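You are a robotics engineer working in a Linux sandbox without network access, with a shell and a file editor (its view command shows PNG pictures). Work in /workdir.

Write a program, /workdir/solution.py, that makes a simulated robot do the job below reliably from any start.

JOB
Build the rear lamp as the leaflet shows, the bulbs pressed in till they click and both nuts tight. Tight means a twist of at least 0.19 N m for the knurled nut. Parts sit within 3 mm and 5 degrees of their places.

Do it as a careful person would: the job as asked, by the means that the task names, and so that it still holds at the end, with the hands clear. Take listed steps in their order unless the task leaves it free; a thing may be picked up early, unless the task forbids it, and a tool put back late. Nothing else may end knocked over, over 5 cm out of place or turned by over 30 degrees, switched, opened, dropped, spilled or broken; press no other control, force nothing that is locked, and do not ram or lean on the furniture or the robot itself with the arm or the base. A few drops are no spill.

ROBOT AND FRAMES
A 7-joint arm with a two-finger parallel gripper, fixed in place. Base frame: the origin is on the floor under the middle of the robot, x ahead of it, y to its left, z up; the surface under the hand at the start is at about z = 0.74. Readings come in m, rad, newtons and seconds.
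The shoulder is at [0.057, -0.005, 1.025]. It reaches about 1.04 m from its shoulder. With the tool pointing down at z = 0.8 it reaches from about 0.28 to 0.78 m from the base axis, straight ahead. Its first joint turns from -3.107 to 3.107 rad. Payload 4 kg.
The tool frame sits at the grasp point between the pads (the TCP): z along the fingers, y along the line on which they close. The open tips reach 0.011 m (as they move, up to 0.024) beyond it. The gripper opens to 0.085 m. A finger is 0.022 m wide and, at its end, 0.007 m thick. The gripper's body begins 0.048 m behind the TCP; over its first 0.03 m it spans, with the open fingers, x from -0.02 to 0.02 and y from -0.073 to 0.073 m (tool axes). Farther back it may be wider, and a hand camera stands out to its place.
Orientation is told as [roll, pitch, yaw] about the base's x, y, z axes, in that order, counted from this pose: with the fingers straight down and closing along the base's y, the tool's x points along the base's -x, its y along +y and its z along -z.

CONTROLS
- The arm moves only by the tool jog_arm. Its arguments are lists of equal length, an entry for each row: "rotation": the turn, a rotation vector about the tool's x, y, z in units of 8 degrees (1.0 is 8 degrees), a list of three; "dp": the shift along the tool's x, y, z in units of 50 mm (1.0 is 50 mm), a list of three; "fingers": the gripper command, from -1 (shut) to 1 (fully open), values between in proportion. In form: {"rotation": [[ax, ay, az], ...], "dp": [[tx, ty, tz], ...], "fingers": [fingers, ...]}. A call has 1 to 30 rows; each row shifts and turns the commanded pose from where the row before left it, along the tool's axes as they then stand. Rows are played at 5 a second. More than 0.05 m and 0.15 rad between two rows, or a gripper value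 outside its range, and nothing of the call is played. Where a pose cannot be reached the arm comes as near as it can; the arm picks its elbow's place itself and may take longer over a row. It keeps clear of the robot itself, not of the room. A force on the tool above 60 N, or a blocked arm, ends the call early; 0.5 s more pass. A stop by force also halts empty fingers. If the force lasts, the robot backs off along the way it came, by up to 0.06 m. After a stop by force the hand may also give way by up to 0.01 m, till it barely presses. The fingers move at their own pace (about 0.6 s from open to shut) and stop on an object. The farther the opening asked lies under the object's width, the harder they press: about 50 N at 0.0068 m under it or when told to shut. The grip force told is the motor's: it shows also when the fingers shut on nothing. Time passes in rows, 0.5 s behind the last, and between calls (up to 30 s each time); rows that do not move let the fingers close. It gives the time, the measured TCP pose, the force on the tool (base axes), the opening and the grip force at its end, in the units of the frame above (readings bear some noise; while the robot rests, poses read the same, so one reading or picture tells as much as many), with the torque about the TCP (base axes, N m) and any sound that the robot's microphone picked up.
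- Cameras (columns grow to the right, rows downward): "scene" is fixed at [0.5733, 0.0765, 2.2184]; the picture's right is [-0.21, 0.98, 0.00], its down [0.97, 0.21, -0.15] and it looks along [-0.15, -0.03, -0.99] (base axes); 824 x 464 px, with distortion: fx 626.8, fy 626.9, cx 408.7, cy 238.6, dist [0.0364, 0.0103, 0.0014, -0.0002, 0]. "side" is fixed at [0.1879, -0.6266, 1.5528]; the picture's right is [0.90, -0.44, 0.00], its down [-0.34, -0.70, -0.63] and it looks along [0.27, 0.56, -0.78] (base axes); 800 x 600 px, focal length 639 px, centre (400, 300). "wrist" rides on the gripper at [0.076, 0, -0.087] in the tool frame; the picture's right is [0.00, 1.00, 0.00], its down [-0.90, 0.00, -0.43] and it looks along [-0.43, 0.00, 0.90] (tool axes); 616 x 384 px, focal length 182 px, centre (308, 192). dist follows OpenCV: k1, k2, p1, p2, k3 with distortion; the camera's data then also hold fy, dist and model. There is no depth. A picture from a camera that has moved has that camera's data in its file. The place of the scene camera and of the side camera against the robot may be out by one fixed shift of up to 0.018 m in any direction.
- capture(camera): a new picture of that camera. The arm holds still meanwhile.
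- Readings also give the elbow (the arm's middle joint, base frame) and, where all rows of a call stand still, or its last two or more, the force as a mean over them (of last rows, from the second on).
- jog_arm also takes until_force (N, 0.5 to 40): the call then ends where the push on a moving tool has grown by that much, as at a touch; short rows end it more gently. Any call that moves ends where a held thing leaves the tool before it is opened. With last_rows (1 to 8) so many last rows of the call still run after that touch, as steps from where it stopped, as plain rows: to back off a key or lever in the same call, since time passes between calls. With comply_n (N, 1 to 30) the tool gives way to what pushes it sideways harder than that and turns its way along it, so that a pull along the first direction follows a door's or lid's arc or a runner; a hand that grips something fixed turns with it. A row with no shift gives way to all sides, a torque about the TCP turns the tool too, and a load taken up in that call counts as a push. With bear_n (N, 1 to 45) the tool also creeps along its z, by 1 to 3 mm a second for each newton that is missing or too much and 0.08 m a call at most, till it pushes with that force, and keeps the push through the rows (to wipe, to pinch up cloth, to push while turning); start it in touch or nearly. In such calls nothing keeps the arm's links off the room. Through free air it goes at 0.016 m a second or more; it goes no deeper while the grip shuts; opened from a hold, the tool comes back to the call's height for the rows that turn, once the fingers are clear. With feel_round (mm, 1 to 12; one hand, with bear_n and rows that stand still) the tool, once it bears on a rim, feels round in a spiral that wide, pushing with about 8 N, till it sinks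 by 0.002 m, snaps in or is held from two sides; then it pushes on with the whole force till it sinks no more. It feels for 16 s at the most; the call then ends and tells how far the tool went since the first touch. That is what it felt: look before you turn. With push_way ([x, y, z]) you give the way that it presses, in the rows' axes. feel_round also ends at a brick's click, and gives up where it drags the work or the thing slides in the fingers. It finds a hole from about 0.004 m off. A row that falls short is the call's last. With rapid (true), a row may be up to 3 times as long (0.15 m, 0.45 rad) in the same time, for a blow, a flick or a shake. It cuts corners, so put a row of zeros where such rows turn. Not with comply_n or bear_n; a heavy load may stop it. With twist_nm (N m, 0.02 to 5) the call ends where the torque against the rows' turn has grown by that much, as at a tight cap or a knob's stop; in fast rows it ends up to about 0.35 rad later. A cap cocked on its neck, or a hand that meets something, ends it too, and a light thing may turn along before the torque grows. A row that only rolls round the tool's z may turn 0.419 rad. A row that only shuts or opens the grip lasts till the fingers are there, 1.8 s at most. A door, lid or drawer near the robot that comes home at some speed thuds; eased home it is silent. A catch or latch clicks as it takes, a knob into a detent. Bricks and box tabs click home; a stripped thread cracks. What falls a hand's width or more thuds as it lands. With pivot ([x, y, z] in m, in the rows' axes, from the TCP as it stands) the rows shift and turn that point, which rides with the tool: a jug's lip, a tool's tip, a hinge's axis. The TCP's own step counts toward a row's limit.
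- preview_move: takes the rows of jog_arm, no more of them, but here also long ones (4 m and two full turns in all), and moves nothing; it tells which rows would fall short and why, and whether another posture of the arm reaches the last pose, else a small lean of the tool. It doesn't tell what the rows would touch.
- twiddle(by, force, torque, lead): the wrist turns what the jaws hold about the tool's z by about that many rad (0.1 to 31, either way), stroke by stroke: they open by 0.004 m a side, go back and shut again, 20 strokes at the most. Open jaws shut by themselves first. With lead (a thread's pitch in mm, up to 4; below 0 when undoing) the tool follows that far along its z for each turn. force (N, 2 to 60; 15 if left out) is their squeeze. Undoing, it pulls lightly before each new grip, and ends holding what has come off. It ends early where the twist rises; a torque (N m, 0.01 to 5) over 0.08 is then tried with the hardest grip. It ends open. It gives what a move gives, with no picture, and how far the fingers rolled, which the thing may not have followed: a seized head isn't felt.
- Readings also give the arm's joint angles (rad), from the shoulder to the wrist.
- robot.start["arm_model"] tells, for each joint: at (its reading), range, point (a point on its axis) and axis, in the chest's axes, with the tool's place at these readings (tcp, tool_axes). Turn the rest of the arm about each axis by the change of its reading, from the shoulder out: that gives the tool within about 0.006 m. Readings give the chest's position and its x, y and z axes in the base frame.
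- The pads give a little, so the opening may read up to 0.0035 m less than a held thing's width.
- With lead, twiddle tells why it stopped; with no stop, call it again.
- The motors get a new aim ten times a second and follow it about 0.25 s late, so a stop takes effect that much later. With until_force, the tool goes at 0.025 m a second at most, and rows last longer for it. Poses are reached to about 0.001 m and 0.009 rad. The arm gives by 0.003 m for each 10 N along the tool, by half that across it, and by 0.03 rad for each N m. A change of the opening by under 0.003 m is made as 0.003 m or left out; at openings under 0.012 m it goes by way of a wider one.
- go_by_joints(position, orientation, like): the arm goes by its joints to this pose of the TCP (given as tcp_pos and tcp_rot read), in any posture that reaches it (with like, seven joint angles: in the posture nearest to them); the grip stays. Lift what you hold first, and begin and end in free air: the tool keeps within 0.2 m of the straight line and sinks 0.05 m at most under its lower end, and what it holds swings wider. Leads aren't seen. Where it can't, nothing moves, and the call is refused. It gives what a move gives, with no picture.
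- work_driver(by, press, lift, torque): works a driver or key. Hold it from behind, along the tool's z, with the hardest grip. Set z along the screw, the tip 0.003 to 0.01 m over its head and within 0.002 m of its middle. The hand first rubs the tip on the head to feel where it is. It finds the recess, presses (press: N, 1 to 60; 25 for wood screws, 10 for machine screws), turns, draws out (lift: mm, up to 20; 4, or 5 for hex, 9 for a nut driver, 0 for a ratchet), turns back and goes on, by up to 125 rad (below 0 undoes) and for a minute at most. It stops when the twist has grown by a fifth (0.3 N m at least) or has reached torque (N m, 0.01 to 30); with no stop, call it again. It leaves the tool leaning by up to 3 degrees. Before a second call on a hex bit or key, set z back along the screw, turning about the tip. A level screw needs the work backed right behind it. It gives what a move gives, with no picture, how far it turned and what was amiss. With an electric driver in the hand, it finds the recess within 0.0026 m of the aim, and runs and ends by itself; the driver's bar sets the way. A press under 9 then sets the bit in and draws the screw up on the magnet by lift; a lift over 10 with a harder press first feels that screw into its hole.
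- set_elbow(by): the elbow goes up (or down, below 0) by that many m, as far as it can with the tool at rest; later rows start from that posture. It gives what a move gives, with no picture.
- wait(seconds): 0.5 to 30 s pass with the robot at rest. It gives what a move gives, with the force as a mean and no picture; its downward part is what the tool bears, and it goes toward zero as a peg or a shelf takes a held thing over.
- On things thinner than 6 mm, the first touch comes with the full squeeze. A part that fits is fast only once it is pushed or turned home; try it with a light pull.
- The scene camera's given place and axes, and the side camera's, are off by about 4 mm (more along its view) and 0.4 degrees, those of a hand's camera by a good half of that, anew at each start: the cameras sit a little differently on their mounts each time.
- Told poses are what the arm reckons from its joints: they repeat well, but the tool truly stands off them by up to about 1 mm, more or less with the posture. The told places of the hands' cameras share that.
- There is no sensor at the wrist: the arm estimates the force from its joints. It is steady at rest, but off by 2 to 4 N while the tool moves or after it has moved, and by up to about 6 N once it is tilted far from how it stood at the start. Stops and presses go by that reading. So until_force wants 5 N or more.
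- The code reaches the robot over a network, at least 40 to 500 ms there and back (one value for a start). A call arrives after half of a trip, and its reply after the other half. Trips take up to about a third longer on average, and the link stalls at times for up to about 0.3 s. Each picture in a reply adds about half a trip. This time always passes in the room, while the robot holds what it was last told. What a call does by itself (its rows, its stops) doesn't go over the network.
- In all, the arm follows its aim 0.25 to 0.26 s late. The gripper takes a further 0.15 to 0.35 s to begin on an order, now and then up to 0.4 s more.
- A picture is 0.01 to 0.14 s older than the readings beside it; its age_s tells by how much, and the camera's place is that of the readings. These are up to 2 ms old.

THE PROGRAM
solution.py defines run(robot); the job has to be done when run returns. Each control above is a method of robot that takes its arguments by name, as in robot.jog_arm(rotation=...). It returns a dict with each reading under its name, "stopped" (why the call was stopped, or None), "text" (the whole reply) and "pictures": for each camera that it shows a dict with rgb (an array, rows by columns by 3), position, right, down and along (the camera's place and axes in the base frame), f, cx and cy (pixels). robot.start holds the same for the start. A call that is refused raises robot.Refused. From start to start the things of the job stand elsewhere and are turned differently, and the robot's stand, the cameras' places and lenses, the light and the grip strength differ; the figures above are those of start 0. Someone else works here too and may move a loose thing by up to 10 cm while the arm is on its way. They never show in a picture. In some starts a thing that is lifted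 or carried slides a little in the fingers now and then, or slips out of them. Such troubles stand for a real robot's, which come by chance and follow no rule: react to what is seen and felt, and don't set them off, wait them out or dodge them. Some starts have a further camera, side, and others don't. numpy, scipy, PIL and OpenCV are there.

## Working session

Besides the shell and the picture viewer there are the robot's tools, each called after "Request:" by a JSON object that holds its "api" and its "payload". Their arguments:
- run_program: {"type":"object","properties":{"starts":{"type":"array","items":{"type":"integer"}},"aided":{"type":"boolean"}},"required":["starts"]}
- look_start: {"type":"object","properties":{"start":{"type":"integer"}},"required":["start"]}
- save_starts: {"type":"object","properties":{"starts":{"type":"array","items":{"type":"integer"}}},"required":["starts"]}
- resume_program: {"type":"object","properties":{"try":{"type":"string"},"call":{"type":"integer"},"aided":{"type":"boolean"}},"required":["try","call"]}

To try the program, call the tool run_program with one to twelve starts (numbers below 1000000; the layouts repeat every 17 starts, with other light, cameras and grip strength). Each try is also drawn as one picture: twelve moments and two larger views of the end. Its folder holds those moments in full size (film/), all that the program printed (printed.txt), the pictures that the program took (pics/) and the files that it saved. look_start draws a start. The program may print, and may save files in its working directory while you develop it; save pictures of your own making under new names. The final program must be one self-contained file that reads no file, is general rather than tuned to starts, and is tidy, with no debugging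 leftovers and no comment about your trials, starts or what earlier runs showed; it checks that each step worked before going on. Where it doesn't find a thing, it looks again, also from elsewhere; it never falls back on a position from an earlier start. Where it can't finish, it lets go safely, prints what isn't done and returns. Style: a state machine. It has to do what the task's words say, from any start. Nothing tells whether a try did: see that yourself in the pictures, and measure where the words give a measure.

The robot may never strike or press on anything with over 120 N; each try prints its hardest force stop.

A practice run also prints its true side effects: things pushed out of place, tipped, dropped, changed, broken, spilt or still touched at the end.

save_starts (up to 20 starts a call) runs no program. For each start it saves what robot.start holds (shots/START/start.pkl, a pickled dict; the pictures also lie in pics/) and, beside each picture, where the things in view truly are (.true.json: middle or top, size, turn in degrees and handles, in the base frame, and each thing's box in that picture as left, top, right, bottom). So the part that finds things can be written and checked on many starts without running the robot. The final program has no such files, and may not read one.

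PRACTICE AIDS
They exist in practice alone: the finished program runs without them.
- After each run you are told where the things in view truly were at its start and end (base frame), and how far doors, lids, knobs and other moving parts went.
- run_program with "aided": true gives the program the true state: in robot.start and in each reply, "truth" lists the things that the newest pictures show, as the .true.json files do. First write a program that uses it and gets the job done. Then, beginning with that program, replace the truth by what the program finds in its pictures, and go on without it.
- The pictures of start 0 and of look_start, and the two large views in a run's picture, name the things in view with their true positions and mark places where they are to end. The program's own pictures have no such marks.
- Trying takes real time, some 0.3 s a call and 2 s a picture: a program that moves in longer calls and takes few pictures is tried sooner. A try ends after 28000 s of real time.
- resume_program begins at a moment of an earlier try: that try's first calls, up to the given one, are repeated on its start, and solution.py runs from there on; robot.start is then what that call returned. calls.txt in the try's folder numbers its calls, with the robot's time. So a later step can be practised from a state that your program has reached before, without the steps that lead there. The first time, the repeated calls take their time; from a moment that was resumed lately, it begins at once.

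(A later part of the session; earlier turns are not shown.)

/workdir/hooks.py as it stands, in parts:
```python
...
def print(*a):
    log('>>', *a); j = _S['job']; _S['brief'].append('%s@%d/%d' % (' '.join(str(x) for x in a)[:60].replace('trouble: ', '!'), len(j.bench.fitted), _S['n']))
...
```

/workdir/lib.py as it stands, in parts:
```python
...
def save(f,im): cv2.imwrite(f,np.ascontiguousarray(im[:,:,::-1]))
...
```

Request:
{"api": "run_program", "payload": {"starts": [400,401,402,403,404,405,406,407,408,409,410,411], "aided": false}}

```text
start 400: the program ran to its end; ended at 1399 s after 673 calls; force stops 0; side effects: none; picture: runs/062_start400/film.png
truly, at the start (base frame, m): lamp gasket middle [0.565, 0.164, 0.755], turned -13.0 degrees; lamp reflector middle [0.48, 0.27, 0.762], turned 0.0 degrees; amber lens middle [0.556, -0.438, 0.756], turned 45.0 degrees; red lens middle [0.573, -0.256, 0.756], turned 145.0 degrees; white lens middle [0.406, -0.466, 0.756], turned 104.0 degrees; lamp bezel middle [0.498, 0.367, 0.757], turned 8.0 degrees; lamp bulb middle [0.353, -0.174, 0.749], turned -24.0 degrees; lamp bulb middle [0.6, -0.104, 0.749], turned -2.0 degrees; lamp bulb middle [0.4, -0.151, 0.749], turned -3.0 degrees; knurled nut middle [0.393, -0.226, 0.748], turned -42.0 degrees; knurled nut middle [0.36, -0.305, 0.748], turned 138.0 degrees
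truly, at the end (base frame, m): lamp gasket middle [0.49, -0.049, 0.774], turned -90.0 degrees; lamp reflector middle [0.491, -0.049, 0.784], turned -90.0 degrees; amber lens middle [0.491, 0.012, 0.802], turned -40.0 degrees; red lens middle [0.491, -0.05, 0.802], turned -154.0 degrees; white lens middle [0.491, -0.112, 0.802], turned 14.0 degrees; lamp bezel middle [0.491, -0.05, 0.792], turned -90.0 degrees; knurled nut middle [0.49, -0.175, 0.803], turned -103.0 degrees; knurled nut middle [0.49, 0.075, 0.803], turned -73.0 degrees; leaflet middle [0.833, -0.139, 0.873], turned -85.0 degrees
trouble: the gasket is no longer where it was
trouble: the part left the fingers
the lamp is built

start 401: the program ran to its end; ended at 1923 s after 720 calls; force stops 0; side effects: none; picture: runs/062_start401/film.png
truly, at the start (base frame, m): lamp gasket middle [0.528, 0.566, 0.756], turned 8.0 degrees; lamp reflector middle [0.53, 0.67, 0.762], turned 0.0 degrees; amber lens middle [0.732, 0.091, 0.756], turned -68.0 degrees; red lens middle [0.5, -0.071, 0.756], turned 21.0 degrees; white lens middle [0.65, 0.168, 0.756], turned -82.0 degrees; lamp bezel middle [0.556, 0.782, 0.757], turned -5.0 degrees; lamp bulb middle [0.475, 0.225, 0.752], turned -166.0 degrees; lamp bulb middle [0.4, 0.057, 0.749], turned -5.0 degrees; lamp bulb middle [0.688, 0.368, 0.749], turned 166.0 degrees; knurled nut middle [0.44, 0.18, 0.748], turned -160.0 degrees; knurled nut middle [0.367, 0.266, 0.748], turned 3.0 degrees
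truly, at the end (base frame, m): lamp gasket middle [0.54, 0.349, 0.774], turned 90.0 degrees; lamp reflector middle [0.539, 0.351, 0.784], turned 90.0 degrees; amber lens middle [0.54, 0.412, 0.802], turned 141.0 degrees; red lens middle [0.54, 0.35, 0.802], turned 19.0 degrees; white lens middle [0.54, 0.289, 0.802], turned 124.0 degrees; lamp bezel middle [0.541, 0.35, 0.792], turned 90.0 degrees; knurled nut middle [0.54, 0.475, 0.803], turned 107.0 degrees; knurled nut middle [0.54, 0.225, 0.803], turned 177.0 degrees
trouble: the bulb is no longer where it was
the lamp is built

start 402: the program ran to its end; ended at 1907 s after 766 calls; force stops 0; side effects: none; picture: runs/062_start402/film.png
truly, at the start (base frame, m): lamp gasket middle [0.212, 0.527, 0.756], turned 46.0 degrees; lamp reflector middle [0.148, 0.601, 0.762], turned 45.0 degrees; amber lens middle [0.477, 0.441, 0.756], turned 96.0 degrees; red lens middle [0.503, 0.057, 0.756], turned -76.0 degrees; white lens middle [0.256, 0.316, 0.756], turned -56.0 degrees; lamp bezel middle [0.047, 0.663, 0.757], turned 56.0 degrees; lamp bulb middle [0.352, 0.191, 0.749], turned -101.0 degrees; lamp bulb middle [0.551, 0.355, 0.749], turned -29.0 degrees; lamp bulb middle [0.656, 0.291, 0.749], turned -144.0 degrees; knurled nut middle [0.418, 0.172, 0.748], turned 13.0 degrees; knurled nut middle [0.609, 0.042, 0.748], turned 122.0 degrees
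truly, at the end (base frame, m): lamp gasket middle [0.382, 0.382, 0.774], turned 135.0 degrees; lamp reflector middle [0.383, 0.382, 0.784], turned 135.0 degrees; amber lens middle [0.339, 0.427, 0.802], turned 53.0 degrees; red lens middle [0.383, 0.383, 0.802], turned 34.0 degrees; white lens middle [0.427, 0.339, 0.802], turned -104.0 degrees; lamp bezel middle [0.383, 0.382, 0.792], turned 135.0 degrees; knurled nut middle [0.47, 0.293, 0.803], turned -163.0 degrees; knurled nut middle [0.293, 0.47, 0.803], turned 163.0 degrees
the lamp is built

start 403: the program ran to its end; ended at 1627 s after 714 calls; force stops 0; side effects: none; picture: runs/062_start403/film.png
truly, at the start (base frame, m): lamp gasket middle [0.438, 0.214, 0.756], turned 2.0 degrees; lamp reflector middle [0.48, 0.32, 0.762], turned 0.0 degrees; amber lens middle [0.425, -0.446, 0.756], turned -46.0 degrees; red lens middle [0.345, -0.337, 0.756], turned 150.0 degrees; white lens middle [0.361, -0.028, 0.756], turned -77.0 degrees; lamp bezel middle [0.461, 0.417, 0.757], turned -3.0 degrees; lamp bulb middle [0.655, -0.245, 0.749], turned -133.0 degrees; lamp bulb middle [0.743, -0.329, 0.749], turned -35.0 degrees; lamp bulb middle [0.367, -0.189, 0.749], turned 43.0 degrees; knurled nut middle [0.393, 0.042, 0.748], turned -77.0 degrees; knurled nut middle [0.688, -0.404, 0.748], turned -162.0 degrees
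truly, at the end (base frame, m): lamp gasket middle [0.491, 0.0, 0.774], turned -90.0 degrees; lamp reflector middle [0.491, 0.0, 0.784], turned 90.0 degrees; amber lens middle [0.49, 0.062, 0.802], turned -146.0 degrees; red lens middle [0.491, -0.001, 0.802], turned -179.0 degrees; white lens middle [0.491, -0.062, 0.802], turned -168.0 degrees; lamp bezel middle [0.491, -0.001, 0.792], turned -90.0 degrees; knurled nut middle [0.49, 0.125, 0.803], turned -76.0 degrees; knurled nut middle [0.49, -0.125, 0.803], turned -70.0 degrees
trouble: the part left the fingers
trouble: the part left the fingers
the lamp is built

start 404: the program ran to its end; ended at 1565 s after 632 calls; force stops 1, the hardest at 60 N; side effects: none; picture: runs/062_start404/film.png
truly, at the start (base frame, m): lamp gasket middle [0.539, 0.455, 0.756], turned 1.0 degrees; lamp reflector middle [0.53, 0.57, 0.762], turned 0.0 degrees; amber lens middle [0.636, -0.171, 0.756], turned -81.0 degrees; red lens middle [0.722, -0.053, 0.756], turned -42.0 degrees; white lens middle [0.819, -0.119, 0.756], turned -148.0 degrees; lamp bezel middle [0.509, 0.681, 0.757], turned 4.0 degrees; lamp bulb middle [0.408, -0.013, 0.749], turned -129.0 degrees; lamp bulb middle [0.435, 0.239, 0.749], turned 141.0 degrees; lamp bulb middle [0.423, 0.166, 0.749], turned 8.0 degrees; knurled nut middle [0.416, -0.123, 0.748], turned -158.0 degrees; knurled nut middle [0.435, 0.096, 0.748], turned -172.0 degrees
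truly, at the end (base frame, m): lamp gasket middle [0.541, 0.251, 0.774], turned -90.0 degrees; lamp reflector middle [0.54, 0.25, 0.784], turned 90.0 degrees; amber lens middle [0.54, 0.313, 0.802], turned 157.0 degrees; red lens middle [0.54, 0.251, 0.802], turned -171.0 degrees; white lens middle [0.54, 0.188, 0.802], turned -15.0 degrees; lamp bezel middle [0.54, 0.25, 0.792], turned 90.0 degrees; knurled nut middle [0.54, 0.125, 0.803], turned 117.0 degrees; knurled nut middle [0.54, 0.375, 0.803], turned 11.0 degrees
trouble: the part left the fingers
trouble: the part left the fingers
the lamp is built

start 405: the program ran to its end; ended at 1489 s after 581 calls; force stops 0; side effects: none; picture: runs/062_start405/film.png
truly, at the start (base frame, m): lamp gasket middle [0.498, 0.214, 0.756], turned -5.0 degrees; lamp reflector middle [0.48, 0.32, 0.762], turned 0.0 degrees; amber lens middle [0.655, -0.263, 0.756], turned 37.0 degrees; red lens middle [0.561, -0.427, 0.756], turned -95.0 degrees; white lens middle [0.622, 0.092, 0.756], turned 4.0 degrees; lamp bezel middle [0.492, 0.438, 0.757], turned 4.0 degrees; lamp bulb middle [0.374, -0.3, 0.749], turned 125.0 degrees; lamp bulb middle [0.329, -0.37, 0.749], turned 73.0 degrees; lamp bulb middle [0.707, -0.397, 0.749], turned 51.0 degrees; knurled nut middle [0.623, -0.075, 0.748], turned -5.0 degrees; knurled nut middle [0.352, -0.462, 0.748], turned -61.0 degrees
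truly, at the end (base frame, m): lamp gasket middle [0.49, 0.0, 0.774], turned -90.0 degrees; lamp reflector middle [0.49, 0.0, 0.784], turned -90.0 degrees; amber lens middle [0.489, 0.062, 0.802], turned 99.0 degrees; red lens middle [0.49, 0.0, 0.802], turned 174.0 degrees; white lens middle [0.489, -0.062, 0.802], turned -146.0 degrees; lamp bezel middle [0.49, 0.0, 0.792], turned -90.0 degrees; knurled nut middle [0.49, -0.125, 0.803], turned 90.0 degrees; knurled nut middle [0.49, 0.125, 0.803], turned 29.0 degrees
the lamp is built

start 406: the program ran to its end; ended at 1528 s after 693 calls; force stops 0; side effects: none; picture: runs/062_start406/film.png
truly, at the start (base frame, m): lamp gasket middle [0.202, 0.588, 0.756], turned 37.0 degrees; lamp reflector middle [0.148, 0.672, 0.762], turned 45.0 degrees; amber lens middle [0.471, 0.514, 0.756], turned -70.0 degrees; red lens middle [0.379, 0.284, 0.756], turned 131.0 degrees; white lens middle [0.791, 0.167, 0.756], turned 75.0 degrees; lamp bezel middle [0.09, 0.746, 0.757], turned 43.0 degrees; lamp bulb middle [0.59, 0.292, 0.749], turned -101.0 degrees; lamp bulb middle [0.542, 0.488, 0.749], turned 142.0 degrees; lamp bulb middle [0.707, 0.339, 0.749], turned 85.0 degrees; knurled nut middle [0.341, 0.387, 0.748], turned -169.0 degrees; knurled nut middle [0.438, 0.119, 0.748], turned -98.0 degrees
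truly, at the end (base frame, m): lamp gasket middle [0.381, 0.453, 0.774], turned 135.0 degrees; lamp reflector middle [0.382, 0.454, 0.784], turned 135.0 degrees; amber lens middle [0.338, 0.498, 0.802], turned -115.0 degrees; red lens middle [0.382, 0.454, 0.802], turned 177.0 degrees; white lens middle [0.426, 0.411, 0.802], turned -147.0 degrees; lamp bezel middle [0.382, 0.454, 0.792], turned 135.0 degrees; knurled nut middle [0.47, 0.364, 0.803], turned 69.0 degrees; knurled nut middle [0.293, 0.541, 0.803], turned -83.0 degrees
trouble: the part left the fingers
the lamp is built

start 407: the program ran to its end; ended at 1580 s after 667 calls; force stops 0; side effects: none; picture: runs/062_start407/film.png
truly, at the start (base frame, m): lamp gasket middle [0.315, 0.581, 0.756], turned 47.0 degrees; lamp reflector middle [0.254, 0.636, 0.762], turned 45.0 degrees; amber lens middle [0.401, 0.302, 0.756], turned 5.0 degrees; red lens middle [0.681, 0.398, 0.756], turned 44.0 degrees; white lens middle [0.621, 0.49, 0.756], turned 131.0 degrees; lamp bezel middle [0.165, 0.697, 0.757], turned 46.0 degrees; lamp bulb middle [0.488, 0.185, 0.749], turned -116.0 degrees; lamp bulb middle [0.767, 0.062, 0.749], turned -102.0 degrees; lamp bulb middle [0.738, 0.241, 0.749], turned -17.0 degrees; knurled nut middle [0.658, 0.105, 0.748], turned -104.0 degrees; knurled nut middle [0.319, 0.348, 0.748], turned 119.0 degrees
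truly, at the end (base frame, m): lamp gasket middle [0.488, 0.417, 0.774], turned 135.0 degrees; lamp reflector middle [0.487, 0.417, 0.784], turned 135.0 degrees; amber lens middle [0.444, 0.461, 0.802], turned 146.0 degrees; red lens middle [0.487, 0.417, 0.802], turned 2.0 degrees; white lens middle [0.532, 0.374, 0.802], turned 56.0 degrees; lamp bezel middle [0.488, 0.418, 0.792], turned 135.0 degrees; knurled nut middle [0.399, 0.506, 0.803], turned -30.0 degrees; knurled nut middle [0.576, 0.329, 0.803], turned -4.0 degrees
trouble: the red lens is no longer where it was
the lamp is built

start 408: the program ran to its end; ended at 1399 s after 593 calls; force stops 0; side effects: none; picture: runs/062_start408/film.png
truly, at the start (base frame, m): lamp gasket middle [0.5, 0.255, 0.756], turned -2.0 degrees; lamp reflector middle [0.499, 0.361, 0.762], turned 9.0 degrees; amber lens middle [0.347, -0.193, 0.756], turned 124.0 degrees; red lens middle [0.375, -0.397, 0.756], turned 115.0 degrees; white lens middle [0.578, -0.36, 0.756], turned -82.0 degrees; lamp bezel middle [0.503, 0.481, 0.757], turned 1.0 degrees; lamp bulb middle [0.613, 0.122, 0.749], turned -168.0 degrees; lamp bulb middle [0.313, -0.045, 0.749], turned 82.0 degrees; lamp bulb middle [0.412, -0.112, 0.749], turned 144.0 degrees; knurled nut middle [0.616, -0.14, 0.748], turned -62.0 degrees; knurled nut middle [0.594, -0.25, 0.748], turned -117.0 degrees
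truly, at the end (base frame, m): lamp gasket middle [0.49, 0.05, 0.774], turned -90.0 degrees; lamp reflector middle [0.49, 0.049, 0.784], turned 90.0 degrees; amber lens middle [0.49, 0.112, 0.802], turned -86.0 degrees; red lens middle [0.49, 0.05, 0.802], turned -155.0 degrees; white lens middle [0.491, -0.012, 0.802], turned 9.0 degrees; lamp bezel middle [0.491, 0.05, 0.792], turned 90.0 degrees; knurled nut middle [0.49, -0.075, 0.803], turned 66.0 degrees; knurled nut middle [0.49, 0.175, 0.803], turned 152.0 degrees; leaflet middle [0.822, -0.022, 0.873], turned -76.0 degrees
the lamp is built

start 409: the program ran to its end; ended at 1760 s after 635 calls; force stops 0; side effects: none; picture: runs/062_start409/film.png
truly, at the start (base frame, m): lamp gasket middle [0.283, 0.537, 0.756], turned 45.0 degrees; lamp reflector middle [0.262, 0.614, 0.762], turned -131.0 degrees; amber lens middle [0.572, 0.486, 0.756], turned 129.0 degrees; red lens middle [0.813, 0.231, 0.756], turned 56.0 degrees; white lens middle [0.504, 0.535, 0.756], turned -2.0 degrees; lamp bezel middle [0.133, 0.673, 0.757], turned 43.0 degrees; lamp bulb middle [0.554, 0.177, 0.749], turned 78.0 degrees; lamp bulb middle [0.655, 0.343, 0.749], turned 10.0 degrees; lamp bulb middle [0.838, 0.391, 0.749], turned -71.0 degrees; knurled nut middle [0.637, 0.266, 0.748], turned -32.0 degrees; knurled nut middle [0.41, 0.252, 0.748], turned -33.0 degrees
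truly, at the end (base frame, m): lamp gasket middle [0.452, 0.381, 0.774], turned 135.0 degrees; lamp reflector middle [0.453, 0.382, 0.784], turned -45.0 degrees; amber lens middle [0.409, 0.426, 0.802], turned -97.0 degrees; red lens middle [0.453, 0.382, 0.802], turned 12.0 degrees; white lens middle [0.497, 0.339, 0.802], turned -43.0 degrees; lamp bezel middle [0.453, 0.382, 0.792], turned -45.0 degrees; knurled nut middle [0.541, 0.294, 0.803], turned 76.0 degrees; knurled nut middle [0.364, 0.47, 0.803], turned -140.0 degrees
the lamp is built

start 410: the program ran to its end; ended at 1472 s after 629 calls; force stops 0; side effects: none; picture: runs/062_start410/film.png
truly, at the start (base frame, m): lamp gasket middle [0.311, 0.617, 0.756], turned 47.0 degrees; lamp reflector middle [0.219, 0.672, 0.762], turned 45.0 degrees; amber lens middle [0.755, 0.345, 0.756], turned -59.0 degrees; red lens middle [0.629, 0.49, 0.756], turned -91.0 degrees; white lens middle [0.323, 0.418, 0.756], turned 150.0 degrees; lamp bezel middle [0.144, 0.74, 0.757], turned 36.0 degrees; lamp bulb middle [0.46, 0.209, 0.749], turned 90.0 degrees; lamp bulb middle [0.577, 0.211, 0.749], turned 168.0 degrees; lamp bulb middle [0.435, 0.333, 0.749], turned -132.0 degrees; knurled nut middle [0.561, 0.136, 0.748], turned 143.0 degrees; knurled nut middle [0.635, 0.154, 0.748], turned 165.0 degrees
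truly, at the end (base frame, m): lamp gasket middle [0.452, 0.453, 0.774], turned -45.0 degrees; lamp reflector middle [0.452, 0.453, 0.784], turned 135.0 degrees; amber lens middle [0.409, 0.498, 0.802], turned 77.0 degrees; red lens middle [0.453, 0.454, 0.802], turned 13.0 degrees; white lens middle [0.497, 0.409, 0.802], turned 101.0 degrees; lamp bezel middle [0.453, 0.453, 0.792], turned 135.0 degrees; knurled nut middle [0.541, 0.364, 0.803], turned 138.0 degrees; knurled nut middle [0.364, 0.541, 0.803], turned 0.0 degrees
trouble: the bulb is no longer where it was
the lamp is built

start 411: the program ran to its end; ended at 1407 s after 624 calls; force stops 0; side effects: none; picture: runs/062_start411/film.png
truly, at the start (base frame, m): lamp gasket middle [0.256, 0.565, 0.756], turned 38.0 degrees; lamp reflector middle [0.184, 0.636, 0.762], turned 45.0 degrees; amber lens middle [0.454, 0.555, 0.756], turned -44.0 degrees; red lens middle [0.587, 0.309, 0.756], turned -80.0 degrees; white lens middle [0.689, 0.39, 0.756], turned 139.0 degrees; lamp bezel middle [0.117, 0.685, 0.757], turned 46.0 degrees; lamp bulb middle [0.434, 0.262, 0.749], turned -131.0 degrees; lamp bulb middle [0.491, 0.499, 0.749], turned -130.0 degrees; lamp bulb middle [0.431, 0.171, 0.749], turned 175.0 degrees; knurled nut middle [0.539, 0.152, 0.748], turned 81.0 degrees; knurled nut middle [0.52, 0.203, 0.748], turned -32.0 degrees
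truly, at the end (base frame, m): lamp gasket middle [0.418, 0.417, 0.774], turned 135.0 degrees; lamp reflector middle [0.417, 0.418, 0.784], turned -45.0 degrees; amber lens middle [0.374, 0.462, 0.802], turned -85.0 degrees; red lens middle [0.417, 0.418, 0.802], turned 123.0 degrees; white lens middle [0.461, 0.374, 0.802], turned 43.0 degrees; lamp bezel middle [0.418, 0.417, 0.792], turned 135.0 degrees; knurled nut middle [0.329, 0.506, 0.803], turned 152.0 degrees; knurled nut middle [0.505, 0.329, 0.803], turned -34.0 degrees
trouble: go_by_joints was refused: it found no way there; nothing moved
the lamp is built
```

```bash
cd /workdir && ls runs/062_start404 runs/062_start404/pics | head -30; cat runs/062_start404/printed.txt; head -5 runs/062_start404/calls.txt; cat runs/062_start404/pics/$(ls runs/062_start404/pics | grep wrist.json | sed -n 20p); python - <<'EOF'
from PIL import Image, ImageDraw
ims=[]
for s in range(400,412):
    im=Image.open(f'/workdir/runs/062_start{s}/film.png').convert('RGB'); w,h=im.size
    c=im.crop((w//2,600,w,h)).resize((512,320)); ImageDraw.Draw(c).text((4,4),str(s),fill='yellow'); ims.append(c)
S=Image.new('RGB',(512*3,320*4))
for i,c in enumerate(ims): S.paste(c,(512*(i%3),320*(i//3)))
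S.save('/workdir/v/ends.png')
EOF
```

```text
runs/062_start404:
calls.txt
film
film.png
pics
printed.txt
solution.py

runs/062_start404/pics:
000_scene.json
000_scene.png
000_side.json
000_side.png
000_wrist.json
000_wrist.png
007_wrist.json
007_wrist.png
008_scene.json
008_scene.png
009_side.json
009_side.png
014_wrist.json
014_wrist.png
015_scene.json
015_scene.png
016_side.json
016_side.png
020_wrist.json
020_wrist.png
024_wrist.json
trouble: the part left the fingers
trouble: the part left the fingers
the lamp is built
1 1.1 s jog_arm
2 1.9 s jog_arm
3 3.0 s jog_arm
4 11.6 s go_by_joints
5 12.7 s jog_arm
{"position": [0.4719, 0.1255, 0.9182], "right": [-1.0, 0.005, 0.0023], "down": [0.0053, 0.7952, 0.6064], "along": [0.0013, 0.6064, -0.7952], "f": 182.5, "cx": 308.0, "cy": 192.0, "age_s": 0.124}
```

View /workdir/v/ends.png

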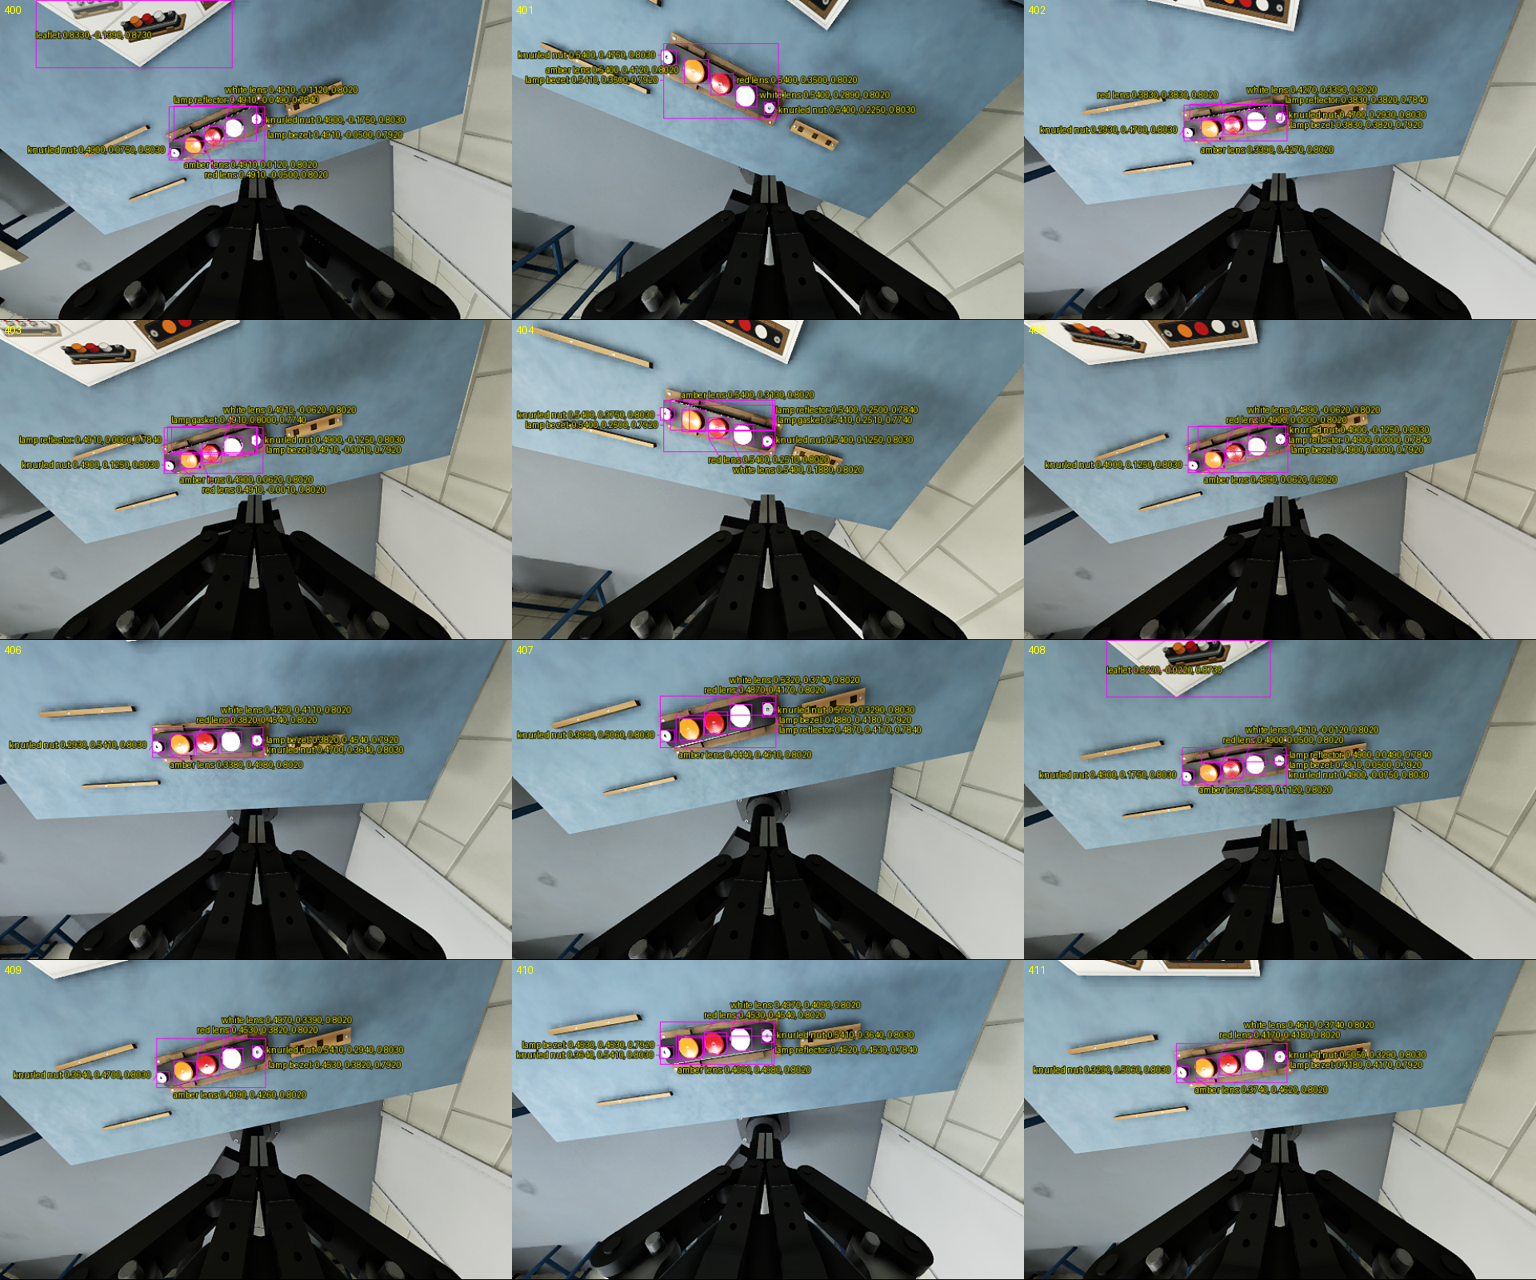

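```bash
cd /workdir && awk '{print $4,$5,$6,$7,$8,$9}' runs/062_start404/calls.txt | sort | uniq -c; for s in 400 403 404 406; do echo "== $s waits:"; grep -n wait runs/062_start$s/calls.txt | tr '\n' ';'; echo; done; cat > v/strip.py <<'EOF'
import sys,glob,os
from PIL import Image, ImageDraw
def strip(run,lo,hi,out,cols=5,size=(308,192)):
    fs=[f for f in sorted(glob.glob(f'/workdir/runs/{run}/pics/*_wrist.png')) if lo<=int(os.path.basename(f).split('_')[0])<=hi]
    S=Image.new('RGB',(size[0]*cols,size[1]*((len(fs)+cols-1)//cols)))
    for i,f in enumerate(fs):
        c=Image.open(f).convert('RGB').resize(size); ImageDraw.Draw(c).text((4,4),os.path.basename(f)[:3],fill='yellow'); S.paste(c,(size[0]*(i%cols),size[1]*(i//cols)))
    S.save(out); print(len(fs))
if __name__=='__main__': strip(sys.argv[1],int(sys.argv[2]),int(sys.argv[3]),'/workdir/v/a.png',*( [int(sys.argv[4]),(int(sys.argv[5]),int(sys.argv[5])*384//616)] if len(sys.argv)>4 else []))
EOF
python v/strip.py 062_start404 30 640 8 220
```

```text
    120 capture     
      3 go_by_joints     
    495 jog_arm     
     12 twiddle     
      2 wait     
== 400 waits:
166:166 285.1 s wait;
== 403 waits:
342:342 589.2 s wait;472:472 801.3 s wait;
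== 404 waits:
379:379 664.0 s wait;549:549 1094.8 s wait;
== 406 waits:
475:475 740.2 s wait;
85
```

View /workdir/v/a.png

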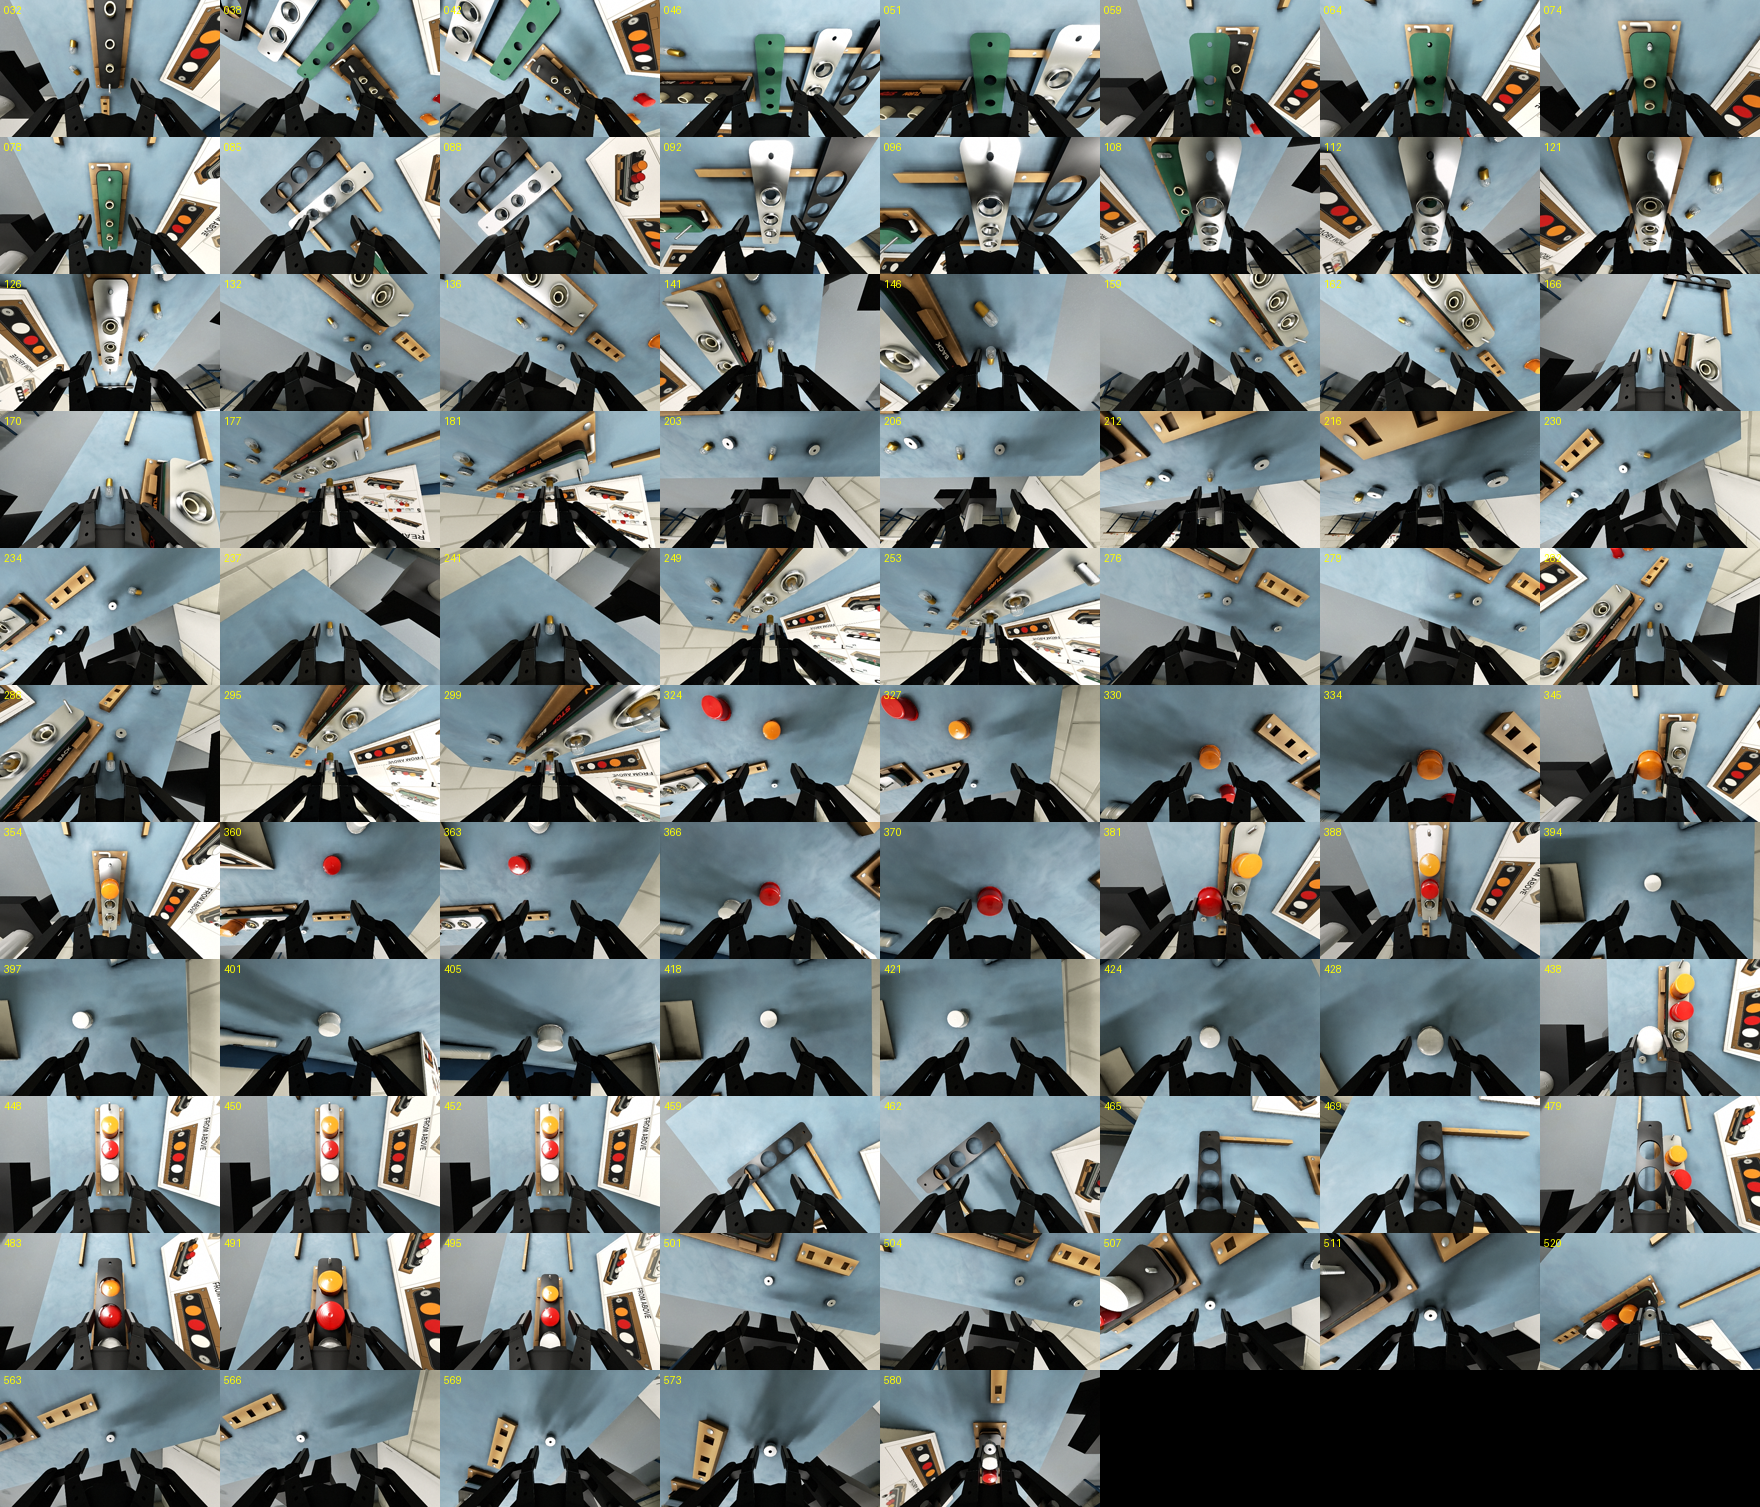

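```bash
cd /workdir && sed -n '368,390p;518,564p' runs/062_start404/calls.txt | tr '\n' ';'; echo; ls runs/062_start404/pics | grep png | tr '\n' ' '; echo; sed -n '144,160p;214,232p;403,419p' runs/062_start404/calls.txt | tr '\n' ';'; cmp runs/062_start404/solution.py solution.py; ls -la runs/062_start404 runs/062_start403 | head -30
```

```text
368 649.5 s capture;369 650.6 s jog_arm;370 652.7 s jog_arm;371 653.8 s jog_arm;372 654.0 s capture;373 655.2 s jog_arm;374 656.3 s jog_arm;375 657.4 s jog_arm;376 658.5 s jog_arm;377 660.2 s jog_arm;378 662.3 s jog_arm;379 664.0 s wait;380 666.1 s jog_arm;381 667.7 s jog_arm;382 674.3 s jog_arm;383 675.4 s jog_arm;384 675.6 s capture;385 677.9 s jog_arm;386 679.0 s jog_arm;387 679.2 s capture;388 682.5 s jog_arm;389 683.6 s jog_arm;390 683.8 s capture;518 1049.7 s jog_arm;519 1049.9 s capture;520 1050.2 s capture;521 1056.8 s jog_arm;522 1057.7 s jog_arm;523 1058.8 s jog_arm;524 1059.0 s capture;525 1061.0 s jog_arm;526 1062.1 s jog_arm;527 1062.3 s capture;528 1066.6 s jog_arm;529 1067.7 s jog_arm;530 1067.9 s capture;531 1069.0 s jog_arm;532 1071.4 s jog_arm;533 1072.5 s jog_arm;534 1072.7 s capture;535 1074.0 s jog_arm;536 1075.1 s jog_arm;537 1076.5 s jog_arm;538 1078.6 s jog_arm;539 1081.9 s jog_arm;540 1083.0 s jog_arm;541 1083.2 s capture;542 1084.3 s jog_arm;543 1086.0 s jog_arm;544 1087.1 s jog_arm;545 1088.1 s jog_arm;546 1089.2 s jog_arm;547 1090.3 s jog_arm;548 1093.1 s jog_arm;549 1094.8 s wait;550 1096.1 s jog_arm;551 1101.0 s jog_arm;552 1104.7 s jog_arm;553 1105.4 s jog_arm;554 1107.2 s jog_arm;555 1110.2 s jog_arm;556 1111.3 s jog_arm;557 1113.1 s jog_arm;558 1115.4 s jog_arm;559 1116.5 s jog_arm;560 1180.2 s twiddle;561 1239.5 s twiddle;562 1264.1 s twiddle;563 1265.4 s jog_arm;564 1266.9 s jog_arm;
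000_scene.png 000_side.png 000_wrist.png 007_wrist.png 008_scene.png 009_side.png 014_wrist.png 015_scene.png 016_side.png 020_wrist.png 024_wrist.png 027_wrist.png 032_wrist.png 033_scene.png 034_side.png 038_wrist.png 042_wrist.png 046_wrist.png 051_wrist.png 059_wrist.png 064_wrist.png 074_wrist.png 078_wrist.png 080_scene.png 081_side.png 085_wrist.png 088_wrist.png 092_wrist.png 096_wrist.png 108_wrist.png 112_wrist.png 121_wrist.png 126_wrist.png 128_scene.png 129_side.png 132_wrist.png 136_wrist.png 137_scene.png 138_side.png 141_wrist.png 146_wrist.png 159_wrist.png 162_wrist.png 166_wrist.png 170_wrist.png 177_wrist.png 181_wrist.png 199_scene.png 200_side.png 203_wrist.png 206_wrist.png 207_scene.png 208_side.png 212_wrist.png 216_wrist.png 230_wrist.png 234_wrist.png 237_wrist.png 241_wrist.png 249_wrist.png 253_wrist.png 272_scene.png 273_side.png 276_wrist.png 279_wrist.png 282_wrist.png 286_wrist.png 295_wrist.png 299_wrist.png 319_scene.png 320_side.png 324_wrist.png 327_wrist.png 330_wrist.png 334_wrist.png 345_wrist.png 354_wrist.png 356_scene.png 357_side.png 360_wrist.png 363_wrist.png 366_wrist.png 370_wrist.png 381_wrist.png 388_wrist.png 390_scene.png 391_side.png 394_wrist.png 397_wrist.png 401_wrist.png 405_wrist.png 418_wrist.png 421_wrist.png 424_wrist.png 428_wrist.png 438_wrist.png 448_wrist.png 450_wrist.png 452_wrist.png 454_scene.png 455_side.png 459_wrist.png 462_wrist.png 465_wrist.png 469_wrist.png 479_wrist.png 483_wrist.png 491_wrist.png 495_wrist.png 497_scene.png 498_side.png 501_wrist.png 504_wrist.png 507_wrist.png 511_wrist.png 520_wrist.png 558_scene.png 559_side.png 563_wrist.png 566_wrist.png 569_wrist.png 573_wrist.png 580_wrist.png 
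144 286.2 s jog_arm;145 288.7 s jog_arm;146 289.8 s jog_arm;147 290.0 s capture;148 291.2 s jog_arm;149 292.7 s jog_arm;150 294.8 s jog_arm;151 299.6 s jog_arm;152 300.7 s jog_arm;153 300.9 s capture;154 302.1 s jog_arm;155 304.6 s jog_arm;156 305.7 s jog_arm;157 305.8 s capture;158 307.2 s jog_arm;159 309.9 s jog_arm;160 311.2 s jog_arm;214 396.0 s capture;215 397.2 s jog_arm;216 398.8 s jog_arm;217 400.8 s jog_arm;218 407.8 s jog_arm;219 412.5 s jog_arm;220 413.6 s jog_arm;221 413.8 s capture;222 415.0 s jog_arm;223 417.5 s jog_arm;224 418.6 s jog_arm;225 418.7 s capture;226 420.1 s jog_arm;227 423.0 s jog_arm;228 424.2 s jog_arm;229 425.5 s jog_arm;230 426.8 s jog_arm;231 432.8 s jog_arm;232 436.3 s jog_arm;403 703.7 s capture;404 705.4 s jog_arm;405 707.6 s jog_arm;406 708.8 s jog_arm;407 709.8 s jog_arm;408 710.9 s jog_arm;409 713.4 s jog_arm;410 715.1 s jog_arm;411 716.6 s jog_arm;412 717.7 s jog_arm;413 717.9 s capture;414 719.2 s jog_arm;415 719.4 s capture;416 720.8 s jog_arm;417 721.0 s capture;418 722.5 s jog_arm;419 722.7 s capture;runs/062_start403:
total 1636
drwxr-xr-x   4 agent agent    4096 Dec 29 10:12 .
drwxr-xr-x 231 agent agent   12288 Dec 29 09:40 ..
-rw-r--r--   1 agent agent   14305 Jan  1  1970 calls.txt
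drwxr-xr-x   2 agent agent    4096 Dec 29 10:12 film
-rw-r--r--   1 agent agent 1514343 Jan  1  1970 film.png
drwxr-xr-x   2 agent agent   12288 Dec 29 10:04 pics
-rw-r--r--   1 agent agent      88 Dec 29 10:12 printed.txt
-rw-r--r--   1 agent agent  104335 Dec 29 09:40 solution.py

runs/062_start404:
total 1680
drwxr-xr-x   4 agent agent    4096 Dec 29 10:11 .
drwxr-xr-x 231 agent agent   12288 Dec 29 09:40 ..
-rw-r--r--   1 agent agent   12628 Jan  1  1970 calls.txt
drwxr-xr-x   2 agent agent    4096 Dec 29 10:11 film
-rw-r--r--   1 agent agent 1557156 Jan  1  1970 film.png
drwxr-xr-x   2 agent agent   12288 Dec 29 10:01 pics
-rw-r--r--   1 agent agent      88 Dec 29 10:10 printed.txt
-rw-r--r--   1 agent agent  104335 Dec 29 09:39 solution.py
```

```bash
cd /workdir && cat > v/around.py <<'EOF'
import glob,os,sys
from PIL import Image, ImageDraw
def caps(run):
    L=[l.split() for l in open(f'/workdir/runs/{run}/calls.txt')]
    fs=[f for f in sorted(glob.glob(f'/workdir/runs/{run}/pics/*.png'),key=lambda f:int(os.path.basename(f).split('_')[0])) if not os.path.basename(f).startswith('000')]
    c=[(int(l[0]),float(l[1])) for l in L if l[3]=='capture']
    print(run,len(c),len(fs))
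    return [(n,t,f) for (n,t),f in zip(c,fs)],[int(l[0]) for l in L if l[3]=='wait']
if __name__=='__main__':
    rows=[]
    for run in sys.argv[1:]:
        C,W=caps(run); C=[c for c in C if 'wrist' in c[2]]
        for w in W:
            k=sum(c[0]<w for c in C); rows.append((run,w,C[k-2:k+3]))
    S=Image.new('RGB',(370*5,230*len(rows)))
    for j,(run,w,cs) in enumerate(rows):
        for i,(n,t,f) in enumerate(cs):
            c=Image.open(f).convert('RGB').resize((370,230)); ImageDraw.Draw(c).text((4,4),f'{run[-3:]} wait {w} | call {n} {os.path.basename(f)[:3]}',fill='yellow'); S.paste(c,(370*i,230*j))
    S.save('/workdir/v/a.png')
EOF
python v/around.py 062_start400 062_start403 062_start404 062_start406
```

```text
062_start400 142 142
062_start403 140 140
062_start404 120 120
062_start406 127 127
```

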